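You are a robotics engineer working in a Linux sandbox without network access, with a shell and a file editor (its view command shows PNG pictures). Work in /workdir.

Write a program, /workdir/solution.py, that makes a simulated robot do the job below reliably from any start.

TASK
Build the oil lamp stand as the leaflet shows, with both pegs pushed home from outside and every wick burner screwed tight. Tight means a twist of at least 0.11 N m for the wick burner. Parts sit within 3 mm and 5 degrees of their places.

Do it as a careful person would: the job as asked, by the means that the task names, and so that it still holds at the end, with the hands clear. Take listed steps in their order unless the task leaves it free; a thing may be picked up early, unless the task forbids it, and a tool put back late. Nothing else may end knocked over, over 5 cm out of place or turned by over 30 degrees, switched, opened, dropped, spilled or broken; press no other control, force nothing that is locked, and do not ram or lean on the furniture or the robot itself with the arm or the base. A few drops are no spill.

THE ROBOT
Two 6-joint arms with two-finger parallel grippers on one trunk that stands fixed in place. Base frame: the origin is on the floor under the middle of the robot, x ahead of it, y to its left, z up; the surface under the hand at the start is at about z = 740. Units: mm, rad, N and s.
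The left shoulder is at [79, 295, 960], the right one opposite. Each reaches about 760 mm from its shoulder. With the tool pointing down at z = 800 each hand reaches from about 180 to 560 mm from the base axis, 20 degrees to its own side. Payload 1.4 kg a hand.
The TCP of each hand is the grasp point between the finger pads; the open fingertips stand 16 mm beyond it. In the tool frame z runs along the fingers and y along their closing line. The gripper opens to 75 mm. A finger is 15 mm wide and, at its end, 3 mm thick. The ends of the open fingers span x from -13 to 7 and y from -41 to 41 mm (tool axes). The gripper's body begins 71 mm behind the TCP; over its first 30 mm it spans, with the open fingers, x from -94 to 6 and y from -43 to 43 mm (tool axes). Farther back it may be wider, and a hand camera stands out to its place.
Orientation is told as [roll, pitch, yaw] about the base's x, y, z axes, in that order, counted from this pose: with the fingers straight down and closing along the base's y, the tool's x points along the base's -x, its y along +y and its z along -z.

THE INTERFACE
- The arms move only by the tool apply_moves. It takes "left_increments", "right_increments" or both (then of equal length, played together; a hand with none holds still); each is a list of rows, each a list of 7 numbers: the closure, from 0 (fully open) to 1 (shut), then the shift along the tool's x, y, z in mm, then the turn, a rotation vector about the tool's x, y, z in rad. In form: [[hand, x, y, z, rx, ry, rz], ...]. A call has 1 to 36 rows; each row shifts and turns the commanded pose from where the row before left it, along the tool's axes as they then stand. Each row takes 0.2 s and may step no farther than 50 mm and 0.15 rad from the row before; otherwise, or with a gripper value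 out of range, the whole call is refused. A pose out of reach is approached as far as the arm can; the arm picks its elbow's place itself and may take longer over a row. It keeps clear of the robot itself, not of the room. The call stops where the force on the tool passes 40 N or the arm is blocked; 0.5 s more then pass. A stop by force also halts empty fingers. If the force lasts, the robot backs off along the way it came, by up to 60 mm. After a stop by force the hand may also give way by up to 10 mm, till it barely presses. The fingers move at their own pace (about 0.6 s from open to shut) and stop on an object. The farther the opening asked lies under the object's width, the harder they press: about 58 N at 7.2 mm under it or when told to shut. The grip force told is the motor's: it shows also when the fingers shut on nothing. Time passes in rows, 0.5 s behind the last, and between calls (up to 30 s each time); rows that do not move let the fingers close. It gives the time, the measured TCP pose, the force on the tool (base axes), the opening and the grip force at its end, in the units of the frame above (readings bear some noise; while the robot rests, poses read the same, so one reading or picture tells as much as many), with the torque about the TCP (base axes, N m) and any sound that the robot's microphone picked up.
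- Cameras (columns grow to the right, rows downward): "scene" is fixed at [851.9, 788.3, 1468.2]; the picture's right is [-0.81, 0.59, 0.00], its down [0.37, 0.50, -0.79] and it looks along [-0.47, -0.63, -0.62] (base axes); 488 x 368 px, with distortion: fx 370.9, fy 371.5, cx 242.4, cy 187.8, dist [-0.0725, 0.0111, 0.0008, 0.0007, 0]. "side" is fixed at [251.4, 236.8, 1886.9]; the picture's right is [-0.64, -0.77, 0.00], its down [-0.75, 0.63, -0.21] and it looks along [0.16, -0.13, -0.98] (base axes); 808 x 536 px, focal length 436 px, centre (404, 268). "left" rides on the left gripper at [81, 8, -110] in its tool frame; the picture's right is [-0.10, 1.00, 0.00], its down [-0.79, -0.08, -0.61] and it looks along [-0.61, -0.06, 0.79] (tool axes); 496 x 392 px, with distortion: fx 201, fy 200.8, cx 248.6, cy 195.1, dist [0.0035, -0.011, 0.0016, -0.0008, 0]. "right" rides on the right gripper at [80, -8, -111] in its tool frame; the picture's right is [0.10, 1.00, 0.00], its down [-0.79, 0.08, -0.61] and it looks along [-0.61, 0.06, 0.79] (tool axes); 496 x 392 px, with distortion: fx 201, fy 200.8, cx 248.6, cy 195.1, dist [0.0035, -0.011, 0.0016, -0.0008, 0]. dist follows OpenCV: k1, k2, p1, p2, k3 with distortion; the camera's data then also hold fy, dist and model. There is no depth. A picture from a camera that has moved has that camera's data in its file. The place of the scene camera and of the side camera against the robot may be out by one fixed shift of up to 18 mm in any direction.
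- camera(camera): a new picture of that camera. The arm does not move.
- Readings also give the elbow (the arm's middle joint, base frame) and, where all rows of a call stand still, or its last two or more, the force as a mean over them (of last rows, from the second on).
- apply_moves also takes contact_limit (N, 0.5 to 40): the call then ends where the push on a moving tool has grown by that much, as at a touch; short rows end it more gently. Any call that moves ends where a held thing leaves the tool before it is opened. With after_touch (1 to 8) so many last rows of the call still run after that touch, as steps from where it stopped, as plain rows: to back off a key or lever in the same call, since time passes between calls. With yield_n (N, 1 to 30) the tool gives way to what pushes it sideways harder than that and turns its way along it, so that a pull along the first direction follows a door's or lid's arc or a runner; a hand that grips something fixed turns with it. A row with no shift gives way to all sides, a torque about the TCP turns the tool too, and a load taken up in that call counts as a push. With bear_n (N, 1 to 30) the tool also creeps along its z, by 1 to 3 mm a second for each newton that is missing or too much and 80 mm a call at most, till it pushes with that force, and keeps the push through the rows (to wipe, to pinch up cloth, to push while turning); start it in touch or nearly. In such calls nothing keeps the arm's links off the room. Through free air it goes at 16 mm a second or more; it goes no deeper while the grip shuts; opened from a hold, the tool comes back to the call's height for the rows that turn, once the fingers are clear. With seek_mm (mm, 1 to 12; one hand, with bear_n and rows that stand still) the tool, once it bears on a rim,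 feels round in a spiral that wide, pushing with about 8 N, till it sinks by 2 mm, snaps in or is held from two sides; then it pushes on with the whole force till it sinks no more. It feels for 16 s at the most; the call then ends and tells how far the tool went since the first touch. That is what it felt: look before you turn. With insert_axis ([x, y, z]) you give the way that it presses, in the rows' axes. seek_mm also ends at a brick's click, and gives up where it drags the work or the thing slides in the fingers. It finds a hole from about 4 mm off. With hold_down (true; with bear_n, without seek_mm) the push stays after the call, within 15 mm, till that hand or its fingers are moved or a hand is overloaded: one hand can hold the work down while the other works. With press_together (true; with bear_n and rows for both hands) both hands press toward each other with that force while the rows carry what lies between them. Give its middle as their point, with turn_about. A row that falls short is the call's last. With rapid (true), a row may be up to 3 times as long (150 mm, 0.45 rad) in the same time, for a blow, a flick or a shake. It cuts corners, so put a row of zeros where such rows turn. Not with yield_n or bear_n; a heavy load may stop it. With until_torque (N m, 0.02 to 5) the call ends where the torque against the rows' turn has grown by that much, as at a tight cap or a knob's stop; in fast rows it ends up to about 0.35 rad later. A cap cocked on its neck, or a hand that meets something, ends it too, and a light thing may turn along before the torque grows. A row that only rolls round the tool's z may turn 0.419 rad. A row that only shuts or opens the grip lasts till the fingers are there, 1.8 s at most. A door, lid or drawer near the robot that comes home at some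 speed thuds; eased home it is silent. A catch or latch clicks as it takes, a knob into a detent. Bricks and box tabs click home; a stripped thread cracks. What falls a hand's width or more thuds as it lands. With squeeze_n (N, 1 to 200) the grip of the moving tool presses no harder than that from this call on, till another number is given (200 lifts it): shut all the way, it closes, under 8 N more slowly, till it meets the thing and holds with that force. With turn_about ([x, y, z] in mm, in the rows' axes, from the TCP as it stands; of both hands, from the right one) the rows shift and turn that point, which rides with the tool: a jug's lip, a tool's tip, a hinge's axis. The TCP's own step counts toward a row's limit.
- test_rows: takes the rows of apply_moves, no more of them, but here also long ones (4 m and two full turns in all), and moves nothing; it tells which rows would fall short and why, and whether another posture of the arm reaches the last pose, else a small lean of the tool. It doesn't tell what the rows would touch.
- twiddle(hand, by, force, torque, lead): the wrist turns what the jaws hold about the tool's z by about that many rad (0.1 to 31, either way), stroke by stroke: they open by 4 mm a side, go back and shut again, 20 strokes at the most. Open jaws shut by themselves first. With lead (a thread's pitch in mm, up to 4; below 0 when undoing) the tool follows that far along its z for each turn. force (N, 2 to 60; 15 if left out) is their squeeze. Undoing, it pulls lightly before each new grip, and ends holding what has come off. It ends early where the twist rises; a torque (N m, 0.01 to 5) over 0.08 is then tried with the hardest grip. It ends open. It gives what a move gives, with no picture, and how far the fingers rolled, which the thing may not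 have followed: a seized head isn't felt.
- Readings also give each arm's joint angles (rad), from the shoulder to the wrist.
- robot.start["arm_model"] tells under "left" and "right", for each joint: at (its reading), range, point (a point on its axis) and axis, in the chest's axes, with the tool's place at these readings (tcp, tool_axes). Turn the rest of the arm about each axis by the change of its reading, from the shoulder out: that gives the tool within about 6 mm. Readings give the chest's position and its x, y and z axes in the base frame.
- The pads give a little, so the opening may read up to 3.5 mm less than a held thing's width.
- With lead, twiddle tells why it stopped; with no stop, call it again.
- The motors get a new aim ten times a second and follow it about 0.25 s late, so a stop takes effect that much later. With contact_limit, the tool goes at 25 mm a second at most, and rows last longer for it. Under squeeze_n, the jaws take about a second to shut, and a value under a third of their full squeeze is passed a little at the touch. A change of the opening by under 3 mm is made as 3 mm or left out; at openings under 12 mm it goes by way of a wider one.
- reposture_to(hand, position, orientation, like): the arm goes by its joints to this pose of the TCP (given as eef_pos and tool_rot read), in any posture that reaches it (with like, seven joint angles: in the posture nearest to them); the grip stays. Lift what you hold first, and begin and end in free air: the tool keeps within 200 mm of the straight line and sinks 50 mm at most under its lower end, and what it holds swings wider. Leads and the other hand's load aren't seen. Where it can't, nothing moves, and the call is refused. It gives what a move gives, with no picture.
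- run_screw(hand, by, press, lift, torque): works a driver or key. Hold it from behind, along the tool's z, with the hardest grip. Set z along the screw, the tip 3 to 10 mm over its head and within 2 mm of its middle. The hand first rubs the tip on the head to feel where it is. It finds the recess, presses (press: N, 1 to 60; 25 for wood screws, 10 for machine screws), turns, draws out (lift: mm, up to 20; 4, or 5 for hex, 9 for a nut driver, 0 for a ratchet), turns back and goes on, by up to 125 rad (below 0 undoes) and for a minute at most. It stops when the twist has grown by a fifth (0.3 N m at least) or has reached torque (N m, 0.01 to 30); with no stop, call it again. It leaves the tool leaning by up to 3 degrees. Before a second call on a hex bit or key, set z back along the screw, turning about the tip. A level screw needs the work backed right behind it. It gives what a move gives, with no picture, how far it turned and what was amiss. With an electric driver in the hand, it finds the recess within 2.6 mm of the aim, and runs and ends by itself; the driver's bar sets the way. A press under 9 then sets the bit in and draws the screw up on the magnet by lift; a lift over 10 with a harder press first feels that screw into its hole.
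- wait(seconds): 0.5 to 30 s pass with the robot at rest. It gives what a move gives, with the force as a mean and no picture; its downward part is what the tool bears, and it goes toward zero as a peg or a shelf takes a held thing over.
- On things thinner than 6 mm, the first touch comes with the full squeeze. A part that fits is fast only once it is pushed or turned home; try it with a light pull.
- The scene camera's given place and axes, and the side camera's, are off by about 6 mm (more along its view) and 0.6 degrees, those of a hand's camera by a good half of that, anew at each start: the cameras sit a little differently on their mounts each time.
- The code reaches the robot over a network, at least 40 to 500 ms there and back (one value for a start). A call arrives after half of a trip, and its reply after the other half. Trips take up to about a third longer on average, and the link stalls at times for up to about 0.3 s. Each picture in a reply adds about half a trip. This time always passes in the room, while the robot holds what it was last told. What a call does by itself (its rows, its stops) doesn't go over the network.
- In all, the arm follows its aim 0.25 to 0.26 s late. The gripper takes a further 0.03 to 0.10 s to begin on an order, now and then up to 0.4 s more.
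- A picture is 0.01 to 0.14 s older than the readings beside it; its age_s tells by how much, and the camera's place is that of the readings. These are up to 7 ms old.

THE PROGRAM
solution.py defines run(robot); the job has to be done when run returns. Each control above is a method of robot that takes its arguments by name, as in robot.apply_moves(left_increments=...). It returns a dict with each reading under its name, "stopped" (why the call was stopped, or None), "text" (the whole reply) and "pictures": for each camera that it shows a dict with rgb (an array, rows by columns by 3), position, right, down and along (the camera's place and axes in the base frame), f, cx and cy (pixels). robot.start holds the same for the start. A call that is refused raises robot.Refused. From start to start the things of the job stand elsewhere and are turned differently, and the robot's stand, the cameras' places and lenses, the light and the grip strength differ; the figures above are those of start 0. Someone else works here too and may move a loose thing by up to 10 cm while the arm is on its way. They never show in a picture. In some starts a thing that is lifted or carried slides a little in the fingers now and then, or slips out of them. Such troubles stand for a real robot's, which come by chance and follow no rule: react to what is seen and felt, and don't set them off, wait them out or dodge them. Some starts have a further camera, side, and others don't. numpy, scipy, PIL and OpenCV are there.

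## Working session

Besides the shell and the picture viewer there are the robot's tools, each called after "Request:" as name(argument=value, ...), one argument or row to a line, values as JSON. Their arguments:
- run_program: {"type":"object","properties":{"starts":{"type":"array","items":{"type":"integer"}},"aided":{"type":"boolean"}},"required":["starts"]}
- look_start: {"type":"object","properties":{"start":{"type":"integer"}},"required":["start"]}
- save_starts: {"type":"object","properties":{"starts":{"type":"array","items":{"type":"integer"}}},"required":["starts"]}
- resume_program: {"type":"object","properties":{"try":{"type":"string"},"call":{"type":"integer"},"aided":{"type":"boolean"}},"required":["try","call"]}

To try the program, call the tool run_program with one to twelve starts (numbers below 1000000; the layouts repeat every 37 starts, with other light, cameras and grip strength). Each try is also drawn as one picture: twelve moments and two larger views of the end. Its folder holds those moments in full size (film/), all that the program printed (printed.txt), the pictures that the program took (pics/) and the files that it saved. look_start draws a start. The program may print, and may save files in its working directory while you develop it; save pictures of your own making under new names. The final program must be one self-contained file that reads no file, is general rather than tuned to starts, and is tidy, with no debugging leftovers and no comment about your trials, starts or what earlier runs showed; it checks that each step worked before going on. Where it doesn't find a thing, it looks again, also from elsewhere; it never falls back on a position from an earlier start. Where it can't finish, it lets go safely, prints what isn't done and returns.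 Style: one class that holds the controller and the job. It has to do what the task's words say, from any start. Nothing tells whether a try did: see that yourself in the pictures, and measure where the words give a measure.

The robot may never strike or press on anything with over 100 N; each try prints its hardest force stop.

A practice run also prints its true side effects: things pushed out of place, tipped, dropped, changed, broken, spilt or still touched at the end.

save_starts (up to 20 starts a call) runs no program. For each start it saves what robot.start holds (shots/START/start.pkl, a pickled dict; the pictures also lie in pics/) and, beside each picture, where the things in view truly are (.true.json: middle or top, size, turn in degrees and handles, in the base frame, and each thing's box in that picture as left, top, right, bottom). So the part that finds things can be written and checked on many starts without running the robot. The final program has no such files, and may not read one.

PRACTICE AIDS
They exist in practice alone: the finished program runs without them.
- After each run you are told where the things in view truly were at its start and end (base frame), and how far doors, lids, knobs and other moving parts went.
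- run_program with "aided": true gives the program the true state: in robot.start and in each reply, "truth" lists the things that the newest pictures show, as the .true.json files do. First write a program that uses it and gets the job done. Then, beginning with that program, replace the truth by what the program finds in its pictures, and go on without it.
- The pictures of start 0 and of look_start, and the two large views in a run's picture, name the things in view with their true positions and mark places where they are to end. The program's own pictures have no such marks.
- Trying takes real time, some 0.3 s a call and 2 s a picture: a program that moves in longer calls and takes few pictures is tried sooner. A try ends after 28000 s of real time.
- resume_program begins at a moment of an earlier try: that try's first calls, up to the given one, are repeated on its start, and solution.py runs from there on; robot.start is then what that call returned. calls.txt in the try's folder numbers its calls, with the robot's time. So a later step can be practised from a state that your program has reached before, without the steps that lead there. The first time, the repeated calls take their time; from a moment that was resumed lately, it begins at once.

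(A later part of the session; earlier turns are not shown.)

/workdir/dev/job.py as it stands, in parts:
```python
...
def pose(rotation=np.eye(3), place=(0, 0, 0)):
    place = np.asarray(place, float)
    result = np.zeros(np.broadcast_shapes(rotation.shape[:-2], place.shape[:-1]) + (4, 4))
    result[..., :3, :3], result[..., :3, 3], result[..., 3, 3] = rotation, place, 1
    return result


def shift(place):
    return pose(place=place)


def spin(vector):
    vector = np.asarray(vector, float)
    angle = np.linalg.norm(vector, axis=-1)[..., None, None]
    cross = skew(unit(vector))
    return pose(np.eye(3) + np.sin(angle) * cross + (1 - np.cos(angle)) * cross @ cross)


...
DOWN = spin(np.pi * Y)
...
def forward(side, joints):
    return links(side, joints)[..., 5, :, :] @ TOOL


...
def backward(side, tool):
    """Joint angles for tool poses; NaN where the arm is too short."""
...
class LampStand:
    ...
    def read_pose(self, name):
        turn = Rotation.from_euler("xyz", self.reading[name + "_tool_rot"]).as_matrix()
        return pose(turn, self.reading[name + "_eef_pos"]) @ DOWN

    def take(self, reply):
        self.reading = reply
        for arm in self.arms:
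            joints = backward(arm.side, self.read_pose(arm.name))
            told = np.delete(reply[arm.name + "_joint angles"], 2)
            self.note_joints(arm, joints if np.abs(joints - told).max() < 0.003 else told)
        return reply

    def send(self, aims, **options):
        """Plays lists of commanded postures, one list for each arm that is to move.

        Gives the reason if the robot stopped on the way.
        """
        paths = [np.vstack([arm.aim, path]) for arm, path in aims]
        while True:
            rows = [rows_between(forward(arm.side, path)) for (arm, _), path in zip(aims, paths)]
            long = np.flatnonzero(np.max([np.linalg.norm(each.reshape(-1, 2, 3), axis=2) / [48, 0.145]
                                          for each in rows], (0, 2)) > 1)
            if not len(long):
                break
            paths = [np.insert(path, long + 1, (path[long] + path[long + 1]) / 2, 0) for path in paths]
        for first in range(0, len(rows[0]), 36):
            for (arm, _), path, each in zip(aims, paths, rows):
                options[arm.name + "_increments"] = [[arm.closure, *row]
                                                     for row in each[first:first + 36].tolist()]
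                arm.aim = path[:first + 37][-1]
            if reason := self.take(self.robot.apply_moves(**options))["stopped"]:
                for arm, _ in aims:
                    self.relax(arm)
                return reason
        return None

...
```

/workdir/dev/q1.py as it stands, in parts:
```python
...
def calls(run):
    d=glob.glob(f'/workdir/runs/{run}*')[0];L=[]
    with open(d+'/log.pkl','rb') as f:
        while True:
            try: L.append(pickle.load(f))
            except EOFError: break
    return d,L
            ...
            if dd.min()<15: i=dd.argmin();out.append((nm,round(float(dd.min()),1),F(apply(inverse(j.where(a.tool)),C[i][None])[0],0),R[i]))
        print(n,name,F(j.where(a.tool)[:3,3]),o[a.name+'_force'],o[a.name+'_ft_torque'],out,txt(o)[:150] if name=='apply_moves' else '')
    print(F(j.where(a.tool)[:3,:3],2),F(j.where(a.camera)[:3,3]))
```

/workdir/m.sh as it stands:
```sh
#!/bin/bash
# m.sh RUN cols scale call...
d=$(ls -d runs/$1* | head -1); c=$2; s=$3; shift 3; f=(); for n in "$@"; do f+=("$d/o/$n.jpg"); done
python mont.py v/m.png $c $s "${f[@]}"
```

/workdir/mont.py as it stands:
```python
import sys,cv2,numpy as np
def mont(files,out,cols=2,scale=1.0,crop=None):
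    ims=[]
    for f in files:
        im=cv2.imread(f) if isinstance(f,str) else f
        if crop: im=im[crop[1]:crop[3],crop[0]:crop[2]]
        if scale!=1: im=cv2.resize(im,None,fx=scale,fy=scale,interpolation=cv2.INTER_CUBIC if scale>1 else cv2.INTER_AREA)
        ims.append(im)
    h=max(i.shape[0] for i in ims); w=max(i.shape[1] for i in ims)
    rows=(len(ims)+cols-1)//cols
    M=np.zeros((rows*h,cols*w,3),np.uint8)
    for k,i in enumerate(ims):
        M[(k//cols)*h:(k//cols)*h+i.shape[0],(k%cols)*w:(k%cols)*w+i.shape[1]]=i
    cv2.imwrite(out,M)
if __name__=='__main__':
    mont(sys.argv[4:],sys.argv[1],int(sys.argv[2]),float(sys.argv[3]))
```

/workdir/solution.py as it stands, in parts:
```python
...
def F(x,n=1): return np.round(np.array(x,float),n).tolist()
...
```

View /workdir/v/m.png

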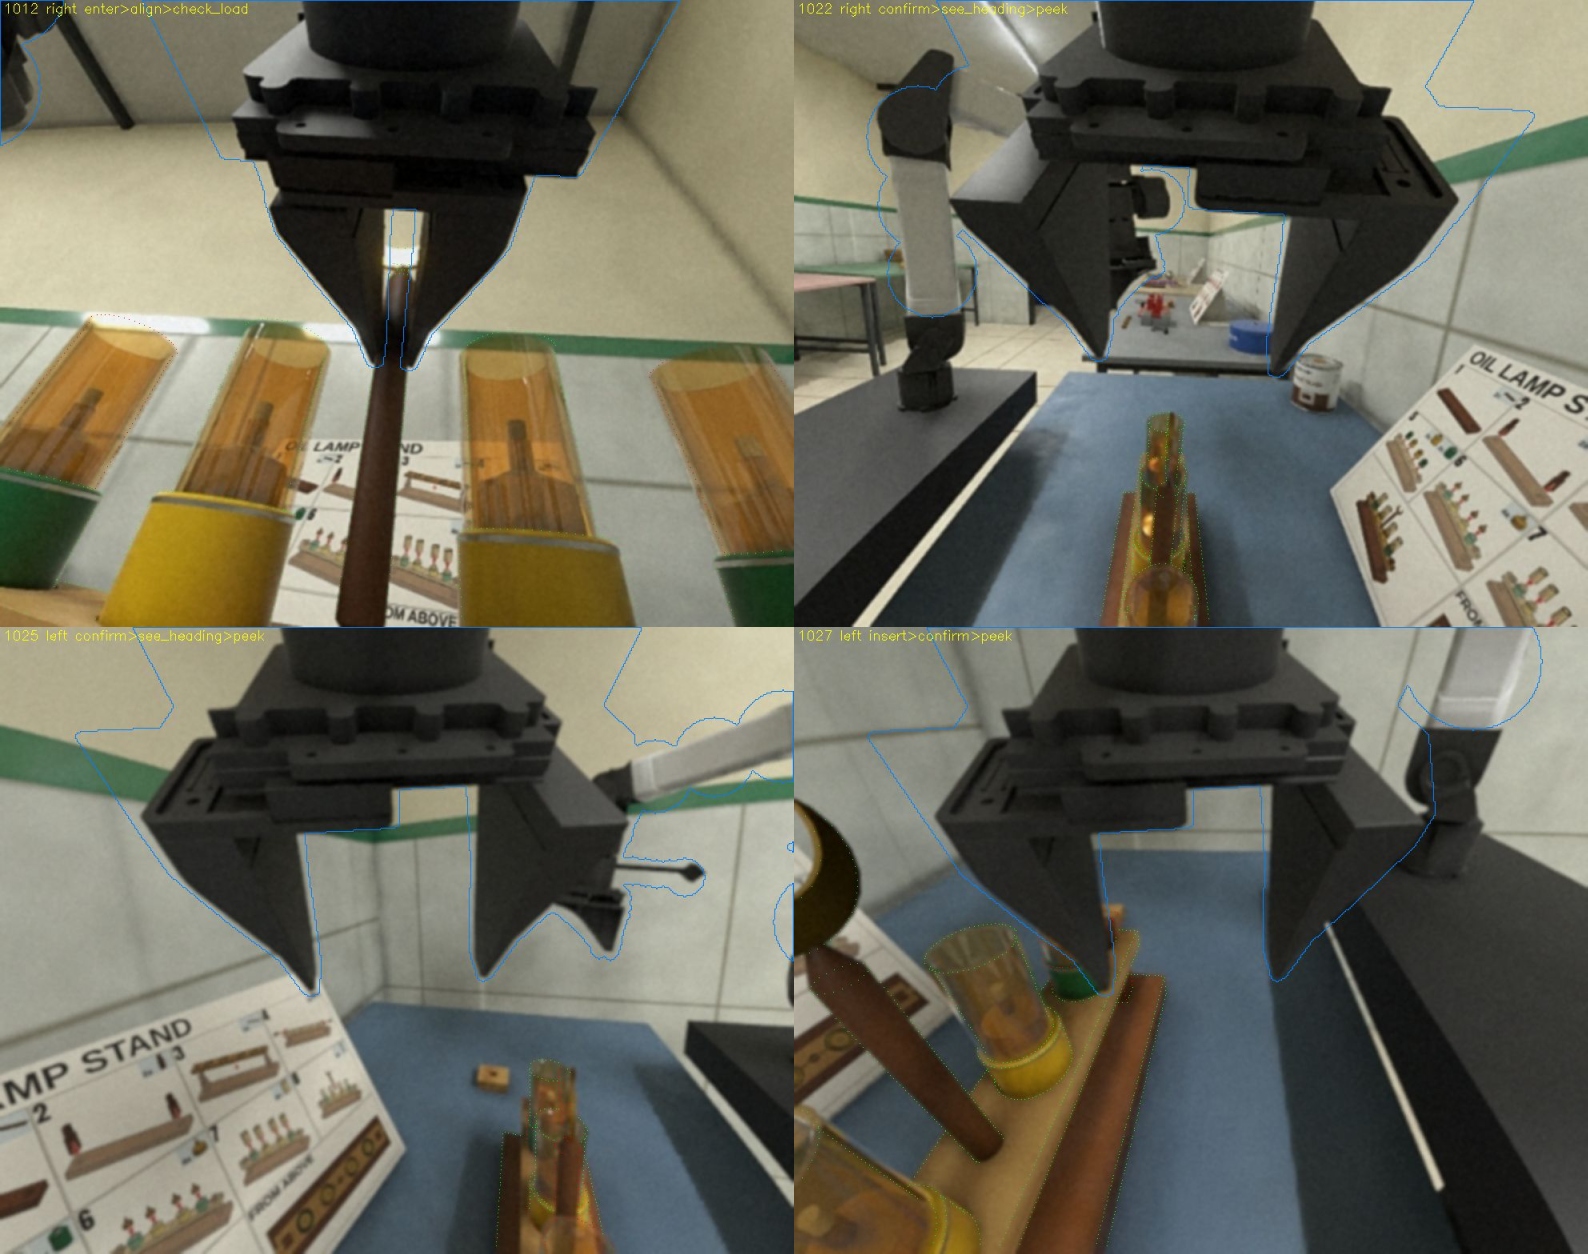

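```bash
cd /workdir && for r in 114 116; do echo == $r; awk '/MOVE finial/{f++} f==1' runs/034_start$r/ev.txt | grep "tap rim\|  feel\|WITNESS\|  wit\|press\|SLID" | cut -c1-150 | sed 's/^ *\([0-9]*\) *[0-9.]* */\1 /'; done; for d in runs/034_*; do echo -n "${d##*start}: "; awk '/MOVE finial.*seat/{if(n)printf "%d taps; ",n; n=0; printf "tilt %s ", $NF; f=1} f&&/tap rim/{n++} END{print n, "taps"}' $d/ev.txt; done
```

```text
== 114
1062 wit True sup0.95 n40 w0.95
1064 WITNESS finial [0.8, 0.2, -2.2, -0.1, 0.6, 0.0]
1074 tap rim 12 [-0.4, -0.6, 15.6] [2.1, 0.5, 13.1, -0.3, -0.1, 0.0] up 0
1097 tap rim 12 [0.7, 1.6, 19.4] [-0.2, -1.9, 13.3, -0.5, -0.2, -0.2] up 0
1099 feel [-0.2, -1.9, 13.3, -0.5, -0.2, -0.2] [0.9, -1.2, 9.5, 0.1, 0.2, -0.3]
1104 wit True sup0.96 n52 w0.70
1107 WITNESS finial [-0.1, 0.1, -1.1, -0.0, -0.1, 0.0]
1111 tap rim 12 [-0.3, 0.1, 15.9] [0.2, -0.9, 9.2, -0.4, -0.0, -0.1] up 0
1130 tap rim 12 [0.4, -0.3, 16.7] [-0.9, -1.8, 13.2, -0.6, -0.3, -0.1] up 0
1132 feel [-0.9, -1.8, 13.2, -0.6, -0.3, -0.1] [0.8, -0.9, 10.4, -0.1, 0.2, -0.0]
1151 tap rim 12 [0.4, 1.2, 15.8] [-0.7, -1.6, 13.4, -0.7, -0.3, -0.2] up 0
1156 wit True sup0.96 n46 w0.97
1159 WITNESS finial [0.5, 0.0, -0.1, -0.0, 0.4, 0.0]
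1171 tap rim 12 [0.7, -0.1, 15.3] [0.1, -0.2, 14.7, -0.4, -0.1, 0.0] up 0
1173 feel [0.1, -0.2, 14.7, -0.4, -0.1, 0.0] [1.5, -0.0, 10.8, 0.3, 0.1, -0.0]
1187 tap rim 12 [-0.6, 0.9, 15.6] [-1.7, 0.1, 14.3, -0.4, -0.3, -0.3] up 0
1195 tap rim 12 [0.0, 1.0, 16.8] [-1.9, 0.9, 14.8, -0.5, -0.1, -0.2] up 0
1197 feel [-1.9, 0.9, 14.8, -0.5, -0.1, -0.2] [0.9, -0.8, 11.3, 0.1, 0.1, 0.1]
1203 wit True sup0.79 n35 w0.53
1205 WITNESS finial [0.8, -0.0, -0.1, 0.0, -0.1, 0.0]
1217 tap rim 12 [0.6, 1.4, 15.9] [-0.4, 0.7, 15.7, -0.6, -0.2, -0.1] up 0
1226 tap rim 12 [1.6, 0.5, 16.1] [1.7, 0.1, 15.5, -0.6, -0.3, -0.0] up 0
1229 feel [1.7, 0.1, 15.5, -0.6, -0.3, -0.0] [1.6, -1.2, 10.0, 0.2, 0.4, -0.1]
1243 tap rim 12 [-0.4, 0.3, 15.3] [-0.7, -1.1, 7.6, -0.3, 0.0, 0.1] up 0
1247 press [(6, 0.6)] []
1250 press [(11, -0.2)] []
1256 wit True sup0.95 n43 w0.69
1258 WITNESS finial [1.2, -0.1, -0.4, 0.1, 0.5, 0.0]
1268 tap rim 12 [0.3, 1.6, 15.5] [0.5, 0.9, 15.2, -0.5, -0.3, 0.1] up 0
1270 feel [0.5, 0.9, 15.2, -0.5, -0.3, 0.1] [1.3, -0.5, 11.4, 0.1, 0.1, -0.1]
== 116
1170 wit True sup0.99 n66 w0.94
1173 WITNESS finial [1.9, 0.1, 1.7, -0.0, 0.7, 0.0]
1188 tap rim 12 [0.4, 0.5, 15.6] [-1.0, 1.2, 8.7, 0.2, 0.2, -0.0] up 0
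1192 press [(6, -0.7)] []
1195 press [(11, -0.4)] []
1213 tap rim 12 [2.0, 1.1, 16.3] [2.8, -2.2, 8.1, -0.4, -0.4, 0.1] up 0
1217 press [(6, -0.3)] []
1220 press [(11, -0.4)] []
1227 wit True sup0.64 n43 w0.65
1230 WITNESS finial [29.1, 0.5, -16.4, -0.2, 18.3, 0.4]
1236 tap rim 12 [-0.6, 0.1, 15.8] [-2.0, -1.9, 7.2, -0.1, 0.3, -0.1] up 0
1240 press [(6, -0.2)] []
1243 press [(11, -0.2)] []
1257 tap rim 12 [-2.1, 0.1, 15.5] [0.6, -2.9, 7.4, -0.5, -0.2, 0.1] up 0
1261 press [(6, -0.2)] []
1264 press [(11, -0.2)] []
1282 tap rim 12 [0.6, -0.9, 17.0] [0.6, 1.8, 5.8, -0.1, -0.0, 0.0] up 0
111: tilt 60 1 taps
114: tilt 20 12 taps; tilt 60 tilt 65 4 taps
115: tilt 30 2 taps; tilt 40 1 taps
116: tilt 30 5 taps; tilt 20 2 taps
119: tilt 30 1 taps; tilt 30 2 taps
121: tilt 45 1 taps
132: tilt 30 tilt 40 1 taps
133: tilt 90 1 taps
136: tilt 20 2 taps
137:  taps
147: tilt 40 2 taps
15: tilt 30 2 taps
```

```bash
cd /workdir && cat dev/q1.py | head -30; cat > dev/j1.py <<'EOF'
from q1 import *
d,L=calls(sys.argv[1]);side=sys.argv[2];lo,hi=map(int,sys.argv[3:5])
sg=1 if side=='left' else -1
for i in range(lo,hi+1):
    n,k,o=L[i-1];q=np.delete(o[side+'_joint angles'],2);p=np.delete(L[i-2][2][side+'_joint angles'],2)
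    x=''
    if n=='apply_moves' and side+'_increments' in k:
        R=np.array(k[side+'_increments']);T=np.eye(4)
        for r in R: T=T@shift(r[1:4])@spin(r[4:])
        tool=forward(sg,p);x=f'rows {len(R)} cmd {F(tool[:3,:3]@T[:3,3])}'
    if n!='camera': print(i,n[:5],F((q-p)*1e3,0),F(np.subtract(o[side+'_eef_pos'],L[i-2][2][side+'_eef_pos'])),o[side+'_force'],x)
print(F(q,2))
EOF
./py dev/j1.py 034_start114 right 1065 1082; ./py dev/j1.py 034_start114 right 1208 1219;  awk '$1>=1064 && $1<=1100' runs/034_start114/ev.txt | grep relax | cut -c1-100
```

```text
from live import *
def calls(run):
    d=glob.glob(f'/workdir/runs/{run}*')[0];L=[]
    with open(d+'/log.pkl','rb') as f:
        while True:
            try: L.append(pickle.load(f))
            except EOFError: break
    return d,L
def ckload(d,n): return load(glob.glob(f'{d}/ck_{n}_*')[0],None)
if __name__=='__main__':
  for run,ck,ns,side in(('026_start27',241,range(230,239),0),('026_start6',301,range(278,286),1)):
    d,L=calls(run);j=ckload(d,ck);a=j.arms[side]
    for n in ns:
        name,k,o=L[n-1]
        if name=="camera": continue
        j.take(o);C,R=j.balls(a,a.joints,j.gap(a))
        out=[]
        for nm,b in [(t.kind,[(t.shape,j.where(t))]) for t in j.things]+[('trunk',TRUNK)]:
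            dd=distance(C,solids_of(b))-R
            if dd.min()<15: i=dd.argmin();out.append((nm,round(float(dd.min()),1),F(apply(inverse(j.where(a.tool)),C[i][None])[0],0),R[i]))
        print(n,name,F(j.where(a.tool)[:3,3]),o[a.name+'_force'],o[a.name+'_ft_torque'],out,txt(o)[:150] if name=='apply_moves' else '')
    print(F(j.where(a.tool)[:3,:3],2),F(j.where(a.camera)[:3,3]))
1208 apply [0.0, 0.0, -2.0, 0.0, 2.0, 0.0] [0.2, 0.1, 0.2] [0.6, -0.6, -2.2] rows 3 cmd [0.8, -0.2, -0.5]
1209 repos [-2.0, 0.0, 2.0, -2.0, -2.0, -2.0] [0.2, -0.7, -0.6] [2.3, 1.5, 0.6] 
1210 apply [4.0, -2.0, 9.0, -5.0, 4.0, 5.0] [-0.8, 0.4, -1.4] [5.4, 1.9, 1.2] rows 3 cmd [-0.2, 1.1, 8.4]
1066 2508.2   relax r follow [-8.0, -22.0, -12.0, -1.0, -15.0, -12.0]
1070 2513.5   relax r follow [-6.0, 16.0, -5.0, 6.0, 2.0, 3.0]
1085 2537.0   relax r follow [-5.0, 15.0, -1.0, -8.0, 6.0, -9.0]
1087 2539.8   relax r follow [3.0, -18.0, -18.0, 14.0, -13.0, 4.0]
1090 2543.7   relax r follow [-4.0, 17.0, -10.0, 6.0, -1.0, 5.0]
1092 2546.5   relax r follow [2.0, -38.0, 18.0, -19.0, -10.0, 8.0]
1095 2550.6   relax r follow [1.0, -21.0, 5.0, -1.0, -5.0, 9.0]Traceback (most recent call last):
  File "/workdir/dev/j1.py", line 5, in <module>
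    n,k,o=L[i-1];q=np.delete(o[side+'_joint angles'],2);p=np.delete(L[i-2][2][side+'_joint angles'],2)
                                                                    ~~~~~~~~~^^^^^^^^^^^^^^^^^^^^^^
KeyError: 'right_joint angles'
Traceback (most recent call last):
  File "/workdir/dev/j1.py", line 5, in <module>
    n,k,o=L[i-1];q=np.delete(o[side+'_joint angles'],2);p=np.delete(L[i-2][2][side+'_joint angles'],2)
                             ~^^^^^^^^^^^^^^^^^^^^^^
KeyError: 'right_joint angles'
```

```bash
cd /workdir && cat > dev/j1.py <<'EOF'
from q1 import *
d,L=calls(sys.argv[1]);side=sys.argv[2];lo,hi=map(int,sys.argv[3:5])
sg=1 if side=='left' else -1;C=None;p=None
def P(pos,rot): return pose(Rotation.from_euler('xyz',rot).as_matrix(),pos)@DOWN
for i,(n,k,o) in enumerate(L[:hi],1):
    if n=='camera': continue
    M=P(o[side+'_eef_pos'],o[side+'_tool_rot']);q=np.delete(o[side+'_joint angles'],2);R=[]
    if C is None or (o['stopped'] and side in o['stopped']): C=M
    elif n=='reposture_to' and k['hand']==side: C=P(k['position'],k['orientation'])
    elif n=='apply_moves':
        R=k.get(side+'_increments',[])
        for r in R: C=C@shift(r[1:4])@spin(r[4:])
    if i>=lo: print(i,n[:5],len(R),'dq',F((q-p)*1e3,0),'cmd-q',F((backward(sg,C)-q)*1e3,0),'dx',F((M-M0)[:3,3]),o[side+'_force'],round(o[side+'_joint angles'][2],3))
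    p=q;M0=M
print(F(q,2))
EOF
./py dev/j1.py 034_start114 right 1065 1099
```

```text
1065 apply 7 dq [-6.0, -24.0, 75.0, -52.0, -3.0, 6.0] cmd-q [-8.0, -32.0, 9.0, -15.0, -18.0, 7.0] dx [1.2, -1.8, -6.8] [7.0, 2.9, 1.0] 0.0
1066 apply 3 dq [0.0, -12.0, 23.0, -17.0, -7.0, -2.0] cmd-q [-8.0, -22.0, -12.0, -1.0, -15.0, -12.0] dx [-0.3, 0.7, -0.3] [6.6, 3.5, 1.3] 0.0
1067 repos 0 dq [2.0, 0.0, 5.0, -4.0, 2.0, 0.0] cmd-q [-1.0, -3.0, -13.0, 4.0, -3.0, -0.0] dx [-0.4, 0.8, -0.9] [1.7, 1.4, 0.2] 0.0
1068 apply 4 dq [-2.0, 7.0, -19.0, 12.0, -4.0, 0.0] cmd-q [-8.0, 24.0, -24.0, 13.0, -13.0, -1.0] dx [0.8, -0.3, 1.6] [-7.5, -3.9, -3.4] 0.0
1070 apply 3 dq [-3.0, 10.0, -24.0, 9.0, 2.0, 0.0] cmd-q [-6.0, 16.0, -5.0, 6.0, 2.0, 3.0] dx [2.4, -0.2, 1.7] [-6.4, -3.5, -2.9] 0.0
1071 repos 0 dq [2.0, 2.0, -4.0, 5.0, 0.0, 0.0] cmd-q [-2.0, -5.0, -4.0, -4.0, -1.0, -0.0] dx [-1.3, 0.5, -0.7] [-3.2, -1.3, -1.9] 0.0
1073 apply 3 dq [-2.0, -6.0, 14.0, -9.0, 0.0, 2.0] cmd-q [-7.0, -33.0, 12.0, -13.0, 4.0, 13.0] dx [0.5, -1.4, -1.0] [7.0, 3.7, 2.5] 0.0
1074 apply 14 dq [5.0, -24.0, 56.0, -38.0, 0.0, 5.0] cmd-q [2.0, -30.0, 34.0, -33.0, -4.0, 9.0] dx [-2.1, 2.1, -2.5] [6.6, 2.8, 3.9] 0.0
1076 apply 5 dq [0.0, -3.0, 0.0, 4.0, 0.0, 0.0] cmd-q [2.0, 25.0, -31.0, 17.0, -2.0, 2.0] dx [-0.7, -0.5, 1.3] [-6.1, -3.4, -3.1] 0.0
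1078 apply 6 dq [-5.0, 15.0, -37.0, 26.0, -2.0, -7.0] cmd-q [-5.0, 33.0, -35.0, 19.0, -5.0, -6.0] dx [1.4, -2.0, 1.6] [-7.2, -2.4, -3.3] 0.0
1079 apply 3 dq [5.0, 6.0, -8.0, 2.0, 2.0, 9.0] cmd-q [5.0, 30.0, -33.0, 20.0, 7.0, 9.0] dx [-0.3, 2.8, -0.2] [-4.3, -3.1, -2.9] 0.0
1080 apply 3 dq [-5.0, 3.0, -6.0, 1.0, 0.0, -2.0] cmd-q [-5.0, 29.0, -29.0, 22.0, -6.0, -11.0] dx [1.7, -2.1, 0.2] [-5.5, -2.4, -3.1] 0.0
1081 apply 3 dq [5.0, 0.0, -1.0, 11.0, -2.0, 0.0] cmd-q [4.0, 6.0, -10.0, 13.0, -10.0, -12.0] dx [-3.5, 1.6, 0.5] [0.8, 0.5, 0.8] 0.0
1083 apply 3 dq [-5.0, 5.0, -7.0, -6.0, 0.0, -2.0] cmd-q [-5.0, 24.0, -22.0, -11.0, -5.0, -10.0] dx [3.9, -1.0, -0.5] [-7.4, -2.5, -3.0] 0.0
1084 apply 3 dq [5.0, -8.0, 22.0, 2.0, -3.0, 2.0] cmd-q [3.0, -26.0, -8.0, 8.0, -10.0, 9.0] dx [-5.5, 0.1, -2.2] [5.5, 2.8, 1.1] 0.0
1085 apply 3 dq [-5.0, 17.0, -43.0, -5.0, 7.0, -2.0] cmd-q [-4.0, 14.0, 1.0, -8.0, 6.0, -7.0] dx [9.3, 1.4, 3.8] [-0.5, -0.2, 0.7] 0.0
1086 repos 0 dq [2.0, -2.0, 0.0, 0.0, -2.0, 0.0] cmd-q [-3.0, 0.0, -12.0, 2.0, 2.0, 2.0] dx [-0.3, 0.5, 0.5] [0.6, 0.7, -1.1] 0.0
1087 apply 4 dq [1.0, -22.0, 49.0, 3.0, 0.0, 2.0] cmd-q [3.0, -18.0, -20.0, 15.0, -14.0, 2.0] dx [-8.8, -3.5, -2.4] [4.5, 2.7, 0.7] 0.0
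1088 repos 0 dq [0.0, 0.0, 1.0, 0.0, 0.0, -2.0] cmd-q [-1.0, -1.0, -16.0, 5.0, -2.0, 0.0] dx [0.2, -0.5, -0.5] [-1.5, 0.1, -1.4] 0.0
1090 apply 4 dq [-3.0, 19.0, -36.0, 6.0, 0.0, 0.0] cmd-q [-6.0, 18.0, -11.0, 8.0, -2.0, 4.0] dx [4.9, 1.1, 0.3] [-6.7, -2.9, -2.7] 0.0
1091 repos 0 dq [0.0, 0.0, -9.0, 3.0, 0.0, 0.0] cmd-q [-2.0, 0.0, -6.0, 2.0, -3.0, -1.0] dx [0.8, 0.5, 2.5] [-5.5, -3.2, -4.3] 0.0
1092 apply 4 dq [3.0, 0.0, 9.0, -3.0, 0.0, 5.0] cmd-q [2.0, -38.0, 18.0, -19.0, -10.0, 8.0] dx [-1.8, 1.7, -1.9] [6.4, 3.0, 1.7] 0.0
1093 repos 0 dq [0.0, 0.0, 3.0, -2.0, 0.0, 0.0] cmd-q [-1.0, -0.0, -16.0, 5.0, -1.0, 0.0] dx [0.4, -0.5, -0.6] [0.4, 1.5, -0.9] 0.0
1094 apply 3 dq [-3.0, -9.0, 12.0, -7.0, 0.0, -7.0] cmd-q [-5.0, -29.0, 3.0, -10.0, -5.0, -6.0] dx [0.3, -1.9, 0.0] [6.2, 3.6, 2.0] 0.0
1095 apply 3 dq [3.0, 0.0, -15.0, 16.0, 0.0, 7.0] cmd-q [2.0, -20.0, 3.0, 1.0, -5.0, 9.0] dx [-2.7, 1.5, 4.0] [0.0, -1.1, -1.4] 0.0
1096 repos 0 dq [0.0, 0.0, 0.0, 0.0, 0.0, 0.0] cmd-q [1.0, 0.0, -15.0, 5.0, -1.0, 2.0] dx [0.4, -0.4, -0.2] [-0.5, -0.8, -0.7] 0.0
1097 apply 16 dq [-5.0, -23.0, 69.0, -56.0, 0.0, -1.0] cmd-q [-3.0, -26.0, 25.0, -26.0, 4.0, -11.0] dx [2.4, -1.1, -6.1] [7.1, 3.5, 4.1] 0.0
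1098 apply 33 dq [5.0, 16.0, -29.0, 17.0, -2.0, 0.0] cmd-q [7.0, -28.0, 14.0, -18.0, 7.0, 15.0] dx [-0.4, 2.9, 0.1] [5.9, 2.5, 2.7] 0.0
1099 apply 33 dq [0.0, 9.0, -2.0, 0.0, 5.0, 5.0] cmd-q [10.0, -33.0, 8.0, -16.0, 9.0, 13.0] dx [0.4, -1.1, -3.4] [7.8, 3.3, 1.5] 0.0
[0.5, 0.84, 0.72, 1.38, 1.24, -0.99]
```

```bash
cd /workdir && ls runs/034_start114/o | sort -n | awk -F. '$1>1195 && $1<1232' | tr '\n' ' '; ./m.sh 034_start114 2 0.8 1203 1205 1218 1227; ./py dev/j1.py 034_start114 right 1212 1226
```

```text
1198.jpg 1200.jpg 1203.jpg 1205.jpg 1211.jpg 1216.jpg 1218.jpg 1220.jpg 1225.jpg 1230.jpg 1212 apply 3 dq [-2.0, -12.0, 23.0, -16.0, -5.0, -5.0] cmd-q [2.0, -30.0, 6.0, -14.0, -14.0, -9.0] dx [0.0, 0.5, 0.4] [5.9, 3.0, 0.6] 0.0
1213 apply 3 dq [2.0, 6.0, -7.0, -5.0, 1.0, 2.0] cmd-q [3.0, 20.0, -14.0, -10.0, 6.0, 7.0] dx [1.9, 1.8, -0.4] [-6.9, -3.7, -1.6] 0.0
1214 apply 3 dq [-2.0, -6.0, 5.0, 3.0, -1.0, -2.0] cmd-q [0.0, -29.0, 4.0, 12.0, -14.0, -9.0] dx [-1.1, -1.7, 1.2] [7.6, 3.8, 2.5] 0.0
1215 apply 3 dq [2.0, 2.0, 3.0, -3.0, 0.0, 2.0] cmd-q [3.0, 24.0, -23.0, 16.0, -9.0, 2.0] dx [-0.4, 0.7, -1.4] [-4.2, -2.1, -2.8] 0.0
1217 apply 10 dq [-2.0, -30.0, 53.0, -33.0, 0.0, -2.0] cmd-q [1.0, -17.0, 23.0, -28.0, -5.0, -8.0] dx [-1.1, -1.0, -0.3] [6.4, 2.3, 4.0] 0.0
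1219 apply 3 dq [0.0, 0.0, 1.0, -2.0, 0.0, 0.0] cmd-q [1.0, 19.0, -16.0, 14.0, -4.0, 1.0] dx [-0.1, 0.0, -0.7] [-1.7, -1.1, -0.6] 0.0
1221 apply 8 dq [2.0, 30.0, -54.0, 35.0, 0.0, 0.0] cmd-q [5.0, 36.0, -45.0, 28.0, -15.0, -10.0] dx [1.1, 1.7, 0.8] [-6.9, -3.1, -3.0] 0.0
1222 repos 0 dq [-2.0, 7.0, -22.0, 10.0, 0.0, 0.0] cmd-q [2.0, -11.0, 18.0, -9.0, -3.0, -1.0] dx [1.9, 0.1, 2.5] [3.4, 1.3, 1.4] 0.0
1223 apply 3 dq [2.0, 0.0, 8.0, -1.0, 0.0, 0.0] cmd-q [5.0, 29.0, -31.0, 19.0, -5.0, -6.0] dx [-1.4, -0.1, -2.4] [-5.4, -1.9, -2.4] 0.0
1224 apply 3 dq [0.0, 5.0, -10.0, 3.0, 0.0, 0.0] cmd-q [2.0, 27.0, -27.0, 18.0, -11.0, 5.0] dx [0.5, 0.3, 0.3] [-6.3, -3.3, -3.0] 0.0
1226 apply 11 dq [0.0, -35.0, 66.0, -42.0, -2.0, 0.0] cmd-q [1.0, -13.0, 15.0, -22.0, -14.0, -9.0] dx [-1.1, -0.6, -0.5] [5.8, 1.8, 4.4] 0.0
[0.5, 0.81, 0.77, 1.35, 1.23, -0.99][ WARN:0@0.033] global loadsave.cpp:275 findDecoder imread_('runs/034_start114/o/1227.jpg'): can't open/read file: check file path/integrity
Traceback (most recent call last):
  File "/workdir/mont.py", line 16, in <module>
    mont(sys.argv[4:],sys.argv[1],int(sys.argv[2]),float(sys.argv[3]))
    ~~~~^^^^^^^^^^^^^^^^^^^^^^^^^^^^^^^^^^^^^^^^^^^^^^^^^^^^^^^^^^^^^^
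  File "/workdir/mont.py", line 7, in mont
    if scale!=1: im=cv2.resize(im,None,fx=scale,fy=scale,interpolation=cv2.INTER_CUBIC if scale>1 else cv2.INTER_AREA)
                    ~~~~~~~~~~^^^^^^^^^^^^^^^^^^^^^^^^^^^^^^^^^^^^^^^^^^^^^^^^^^^^^^^^^^^^^^^^^^^^^^^^^^^^^^^^^^^^^^^^
cv2.error: OpenCV(4.12.0) /io/opencv/modules/imgproc/src/resize.cpp:4208: error: (-215:Assertion failed) !ssize.empty() in function 'resize'
```

View /workdir/v/m.png

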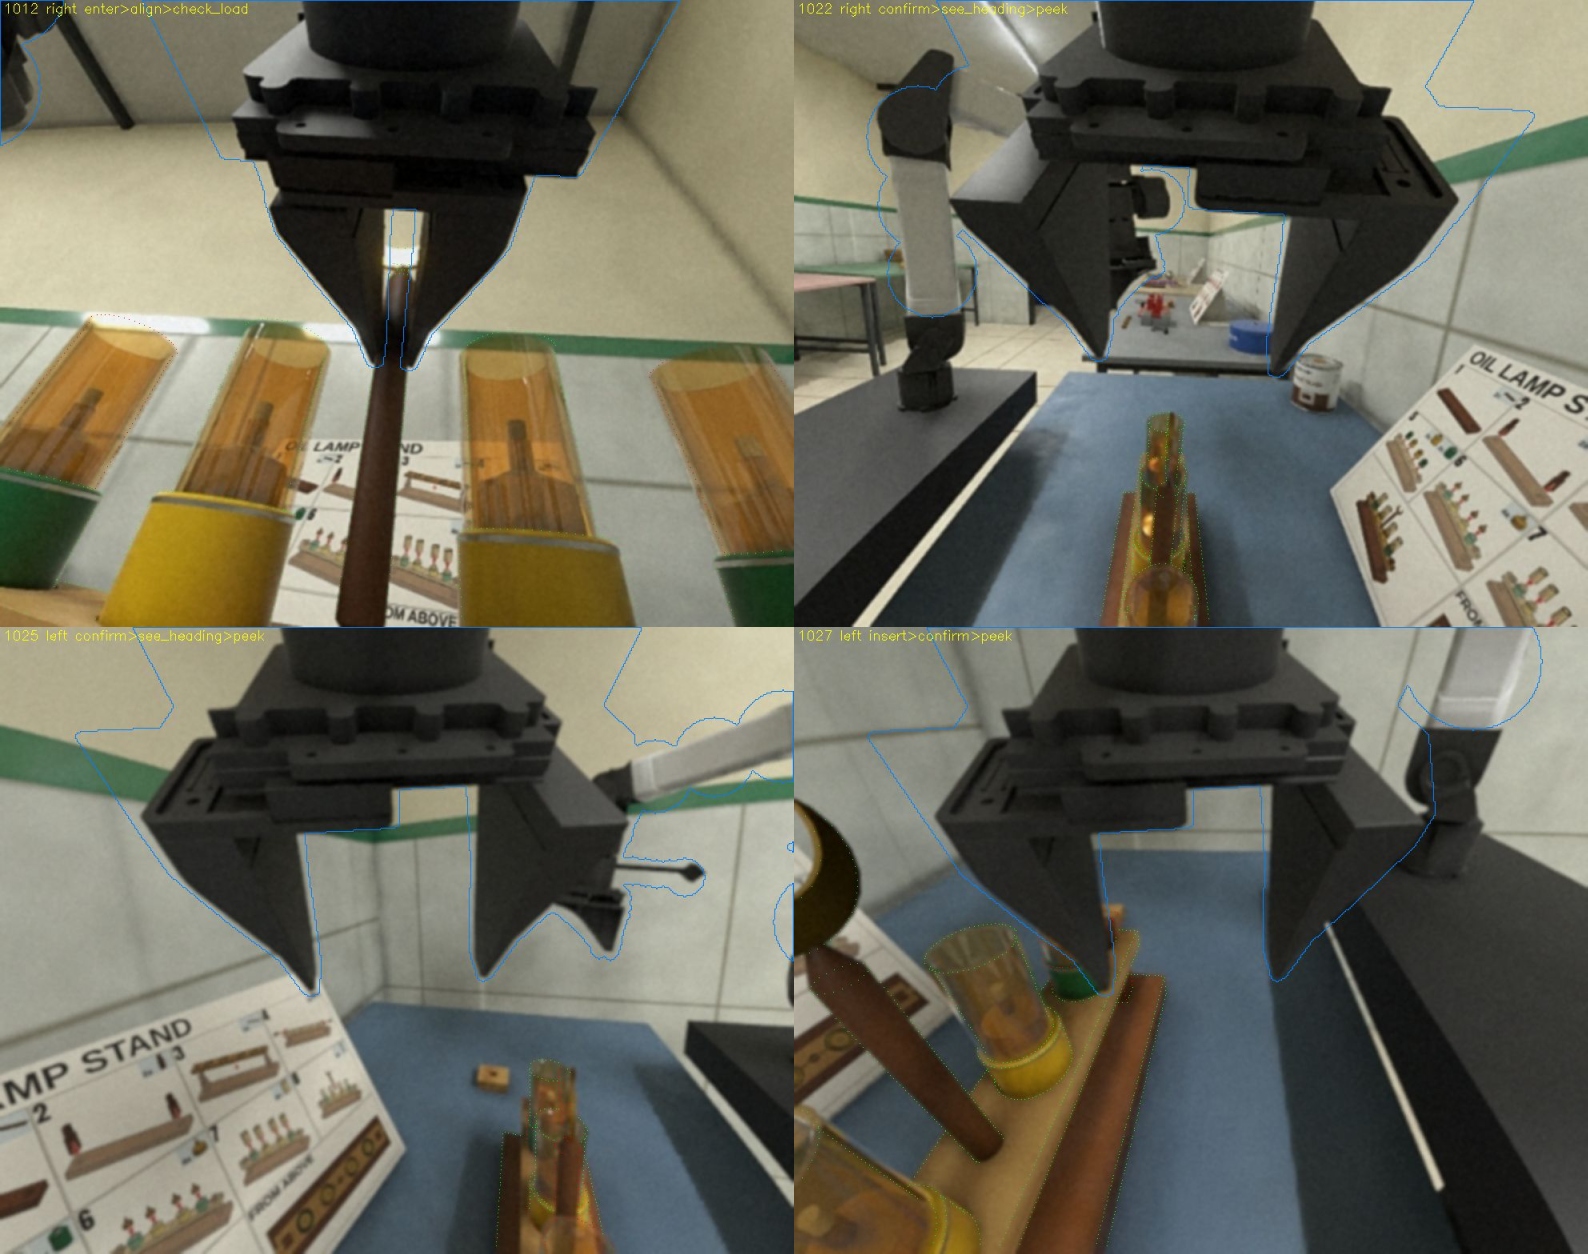

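```bash
cd /workdir && ./m.sh 034_start114 2 0.8 1203 1216 1218 1230
```

```text
(no output)
```

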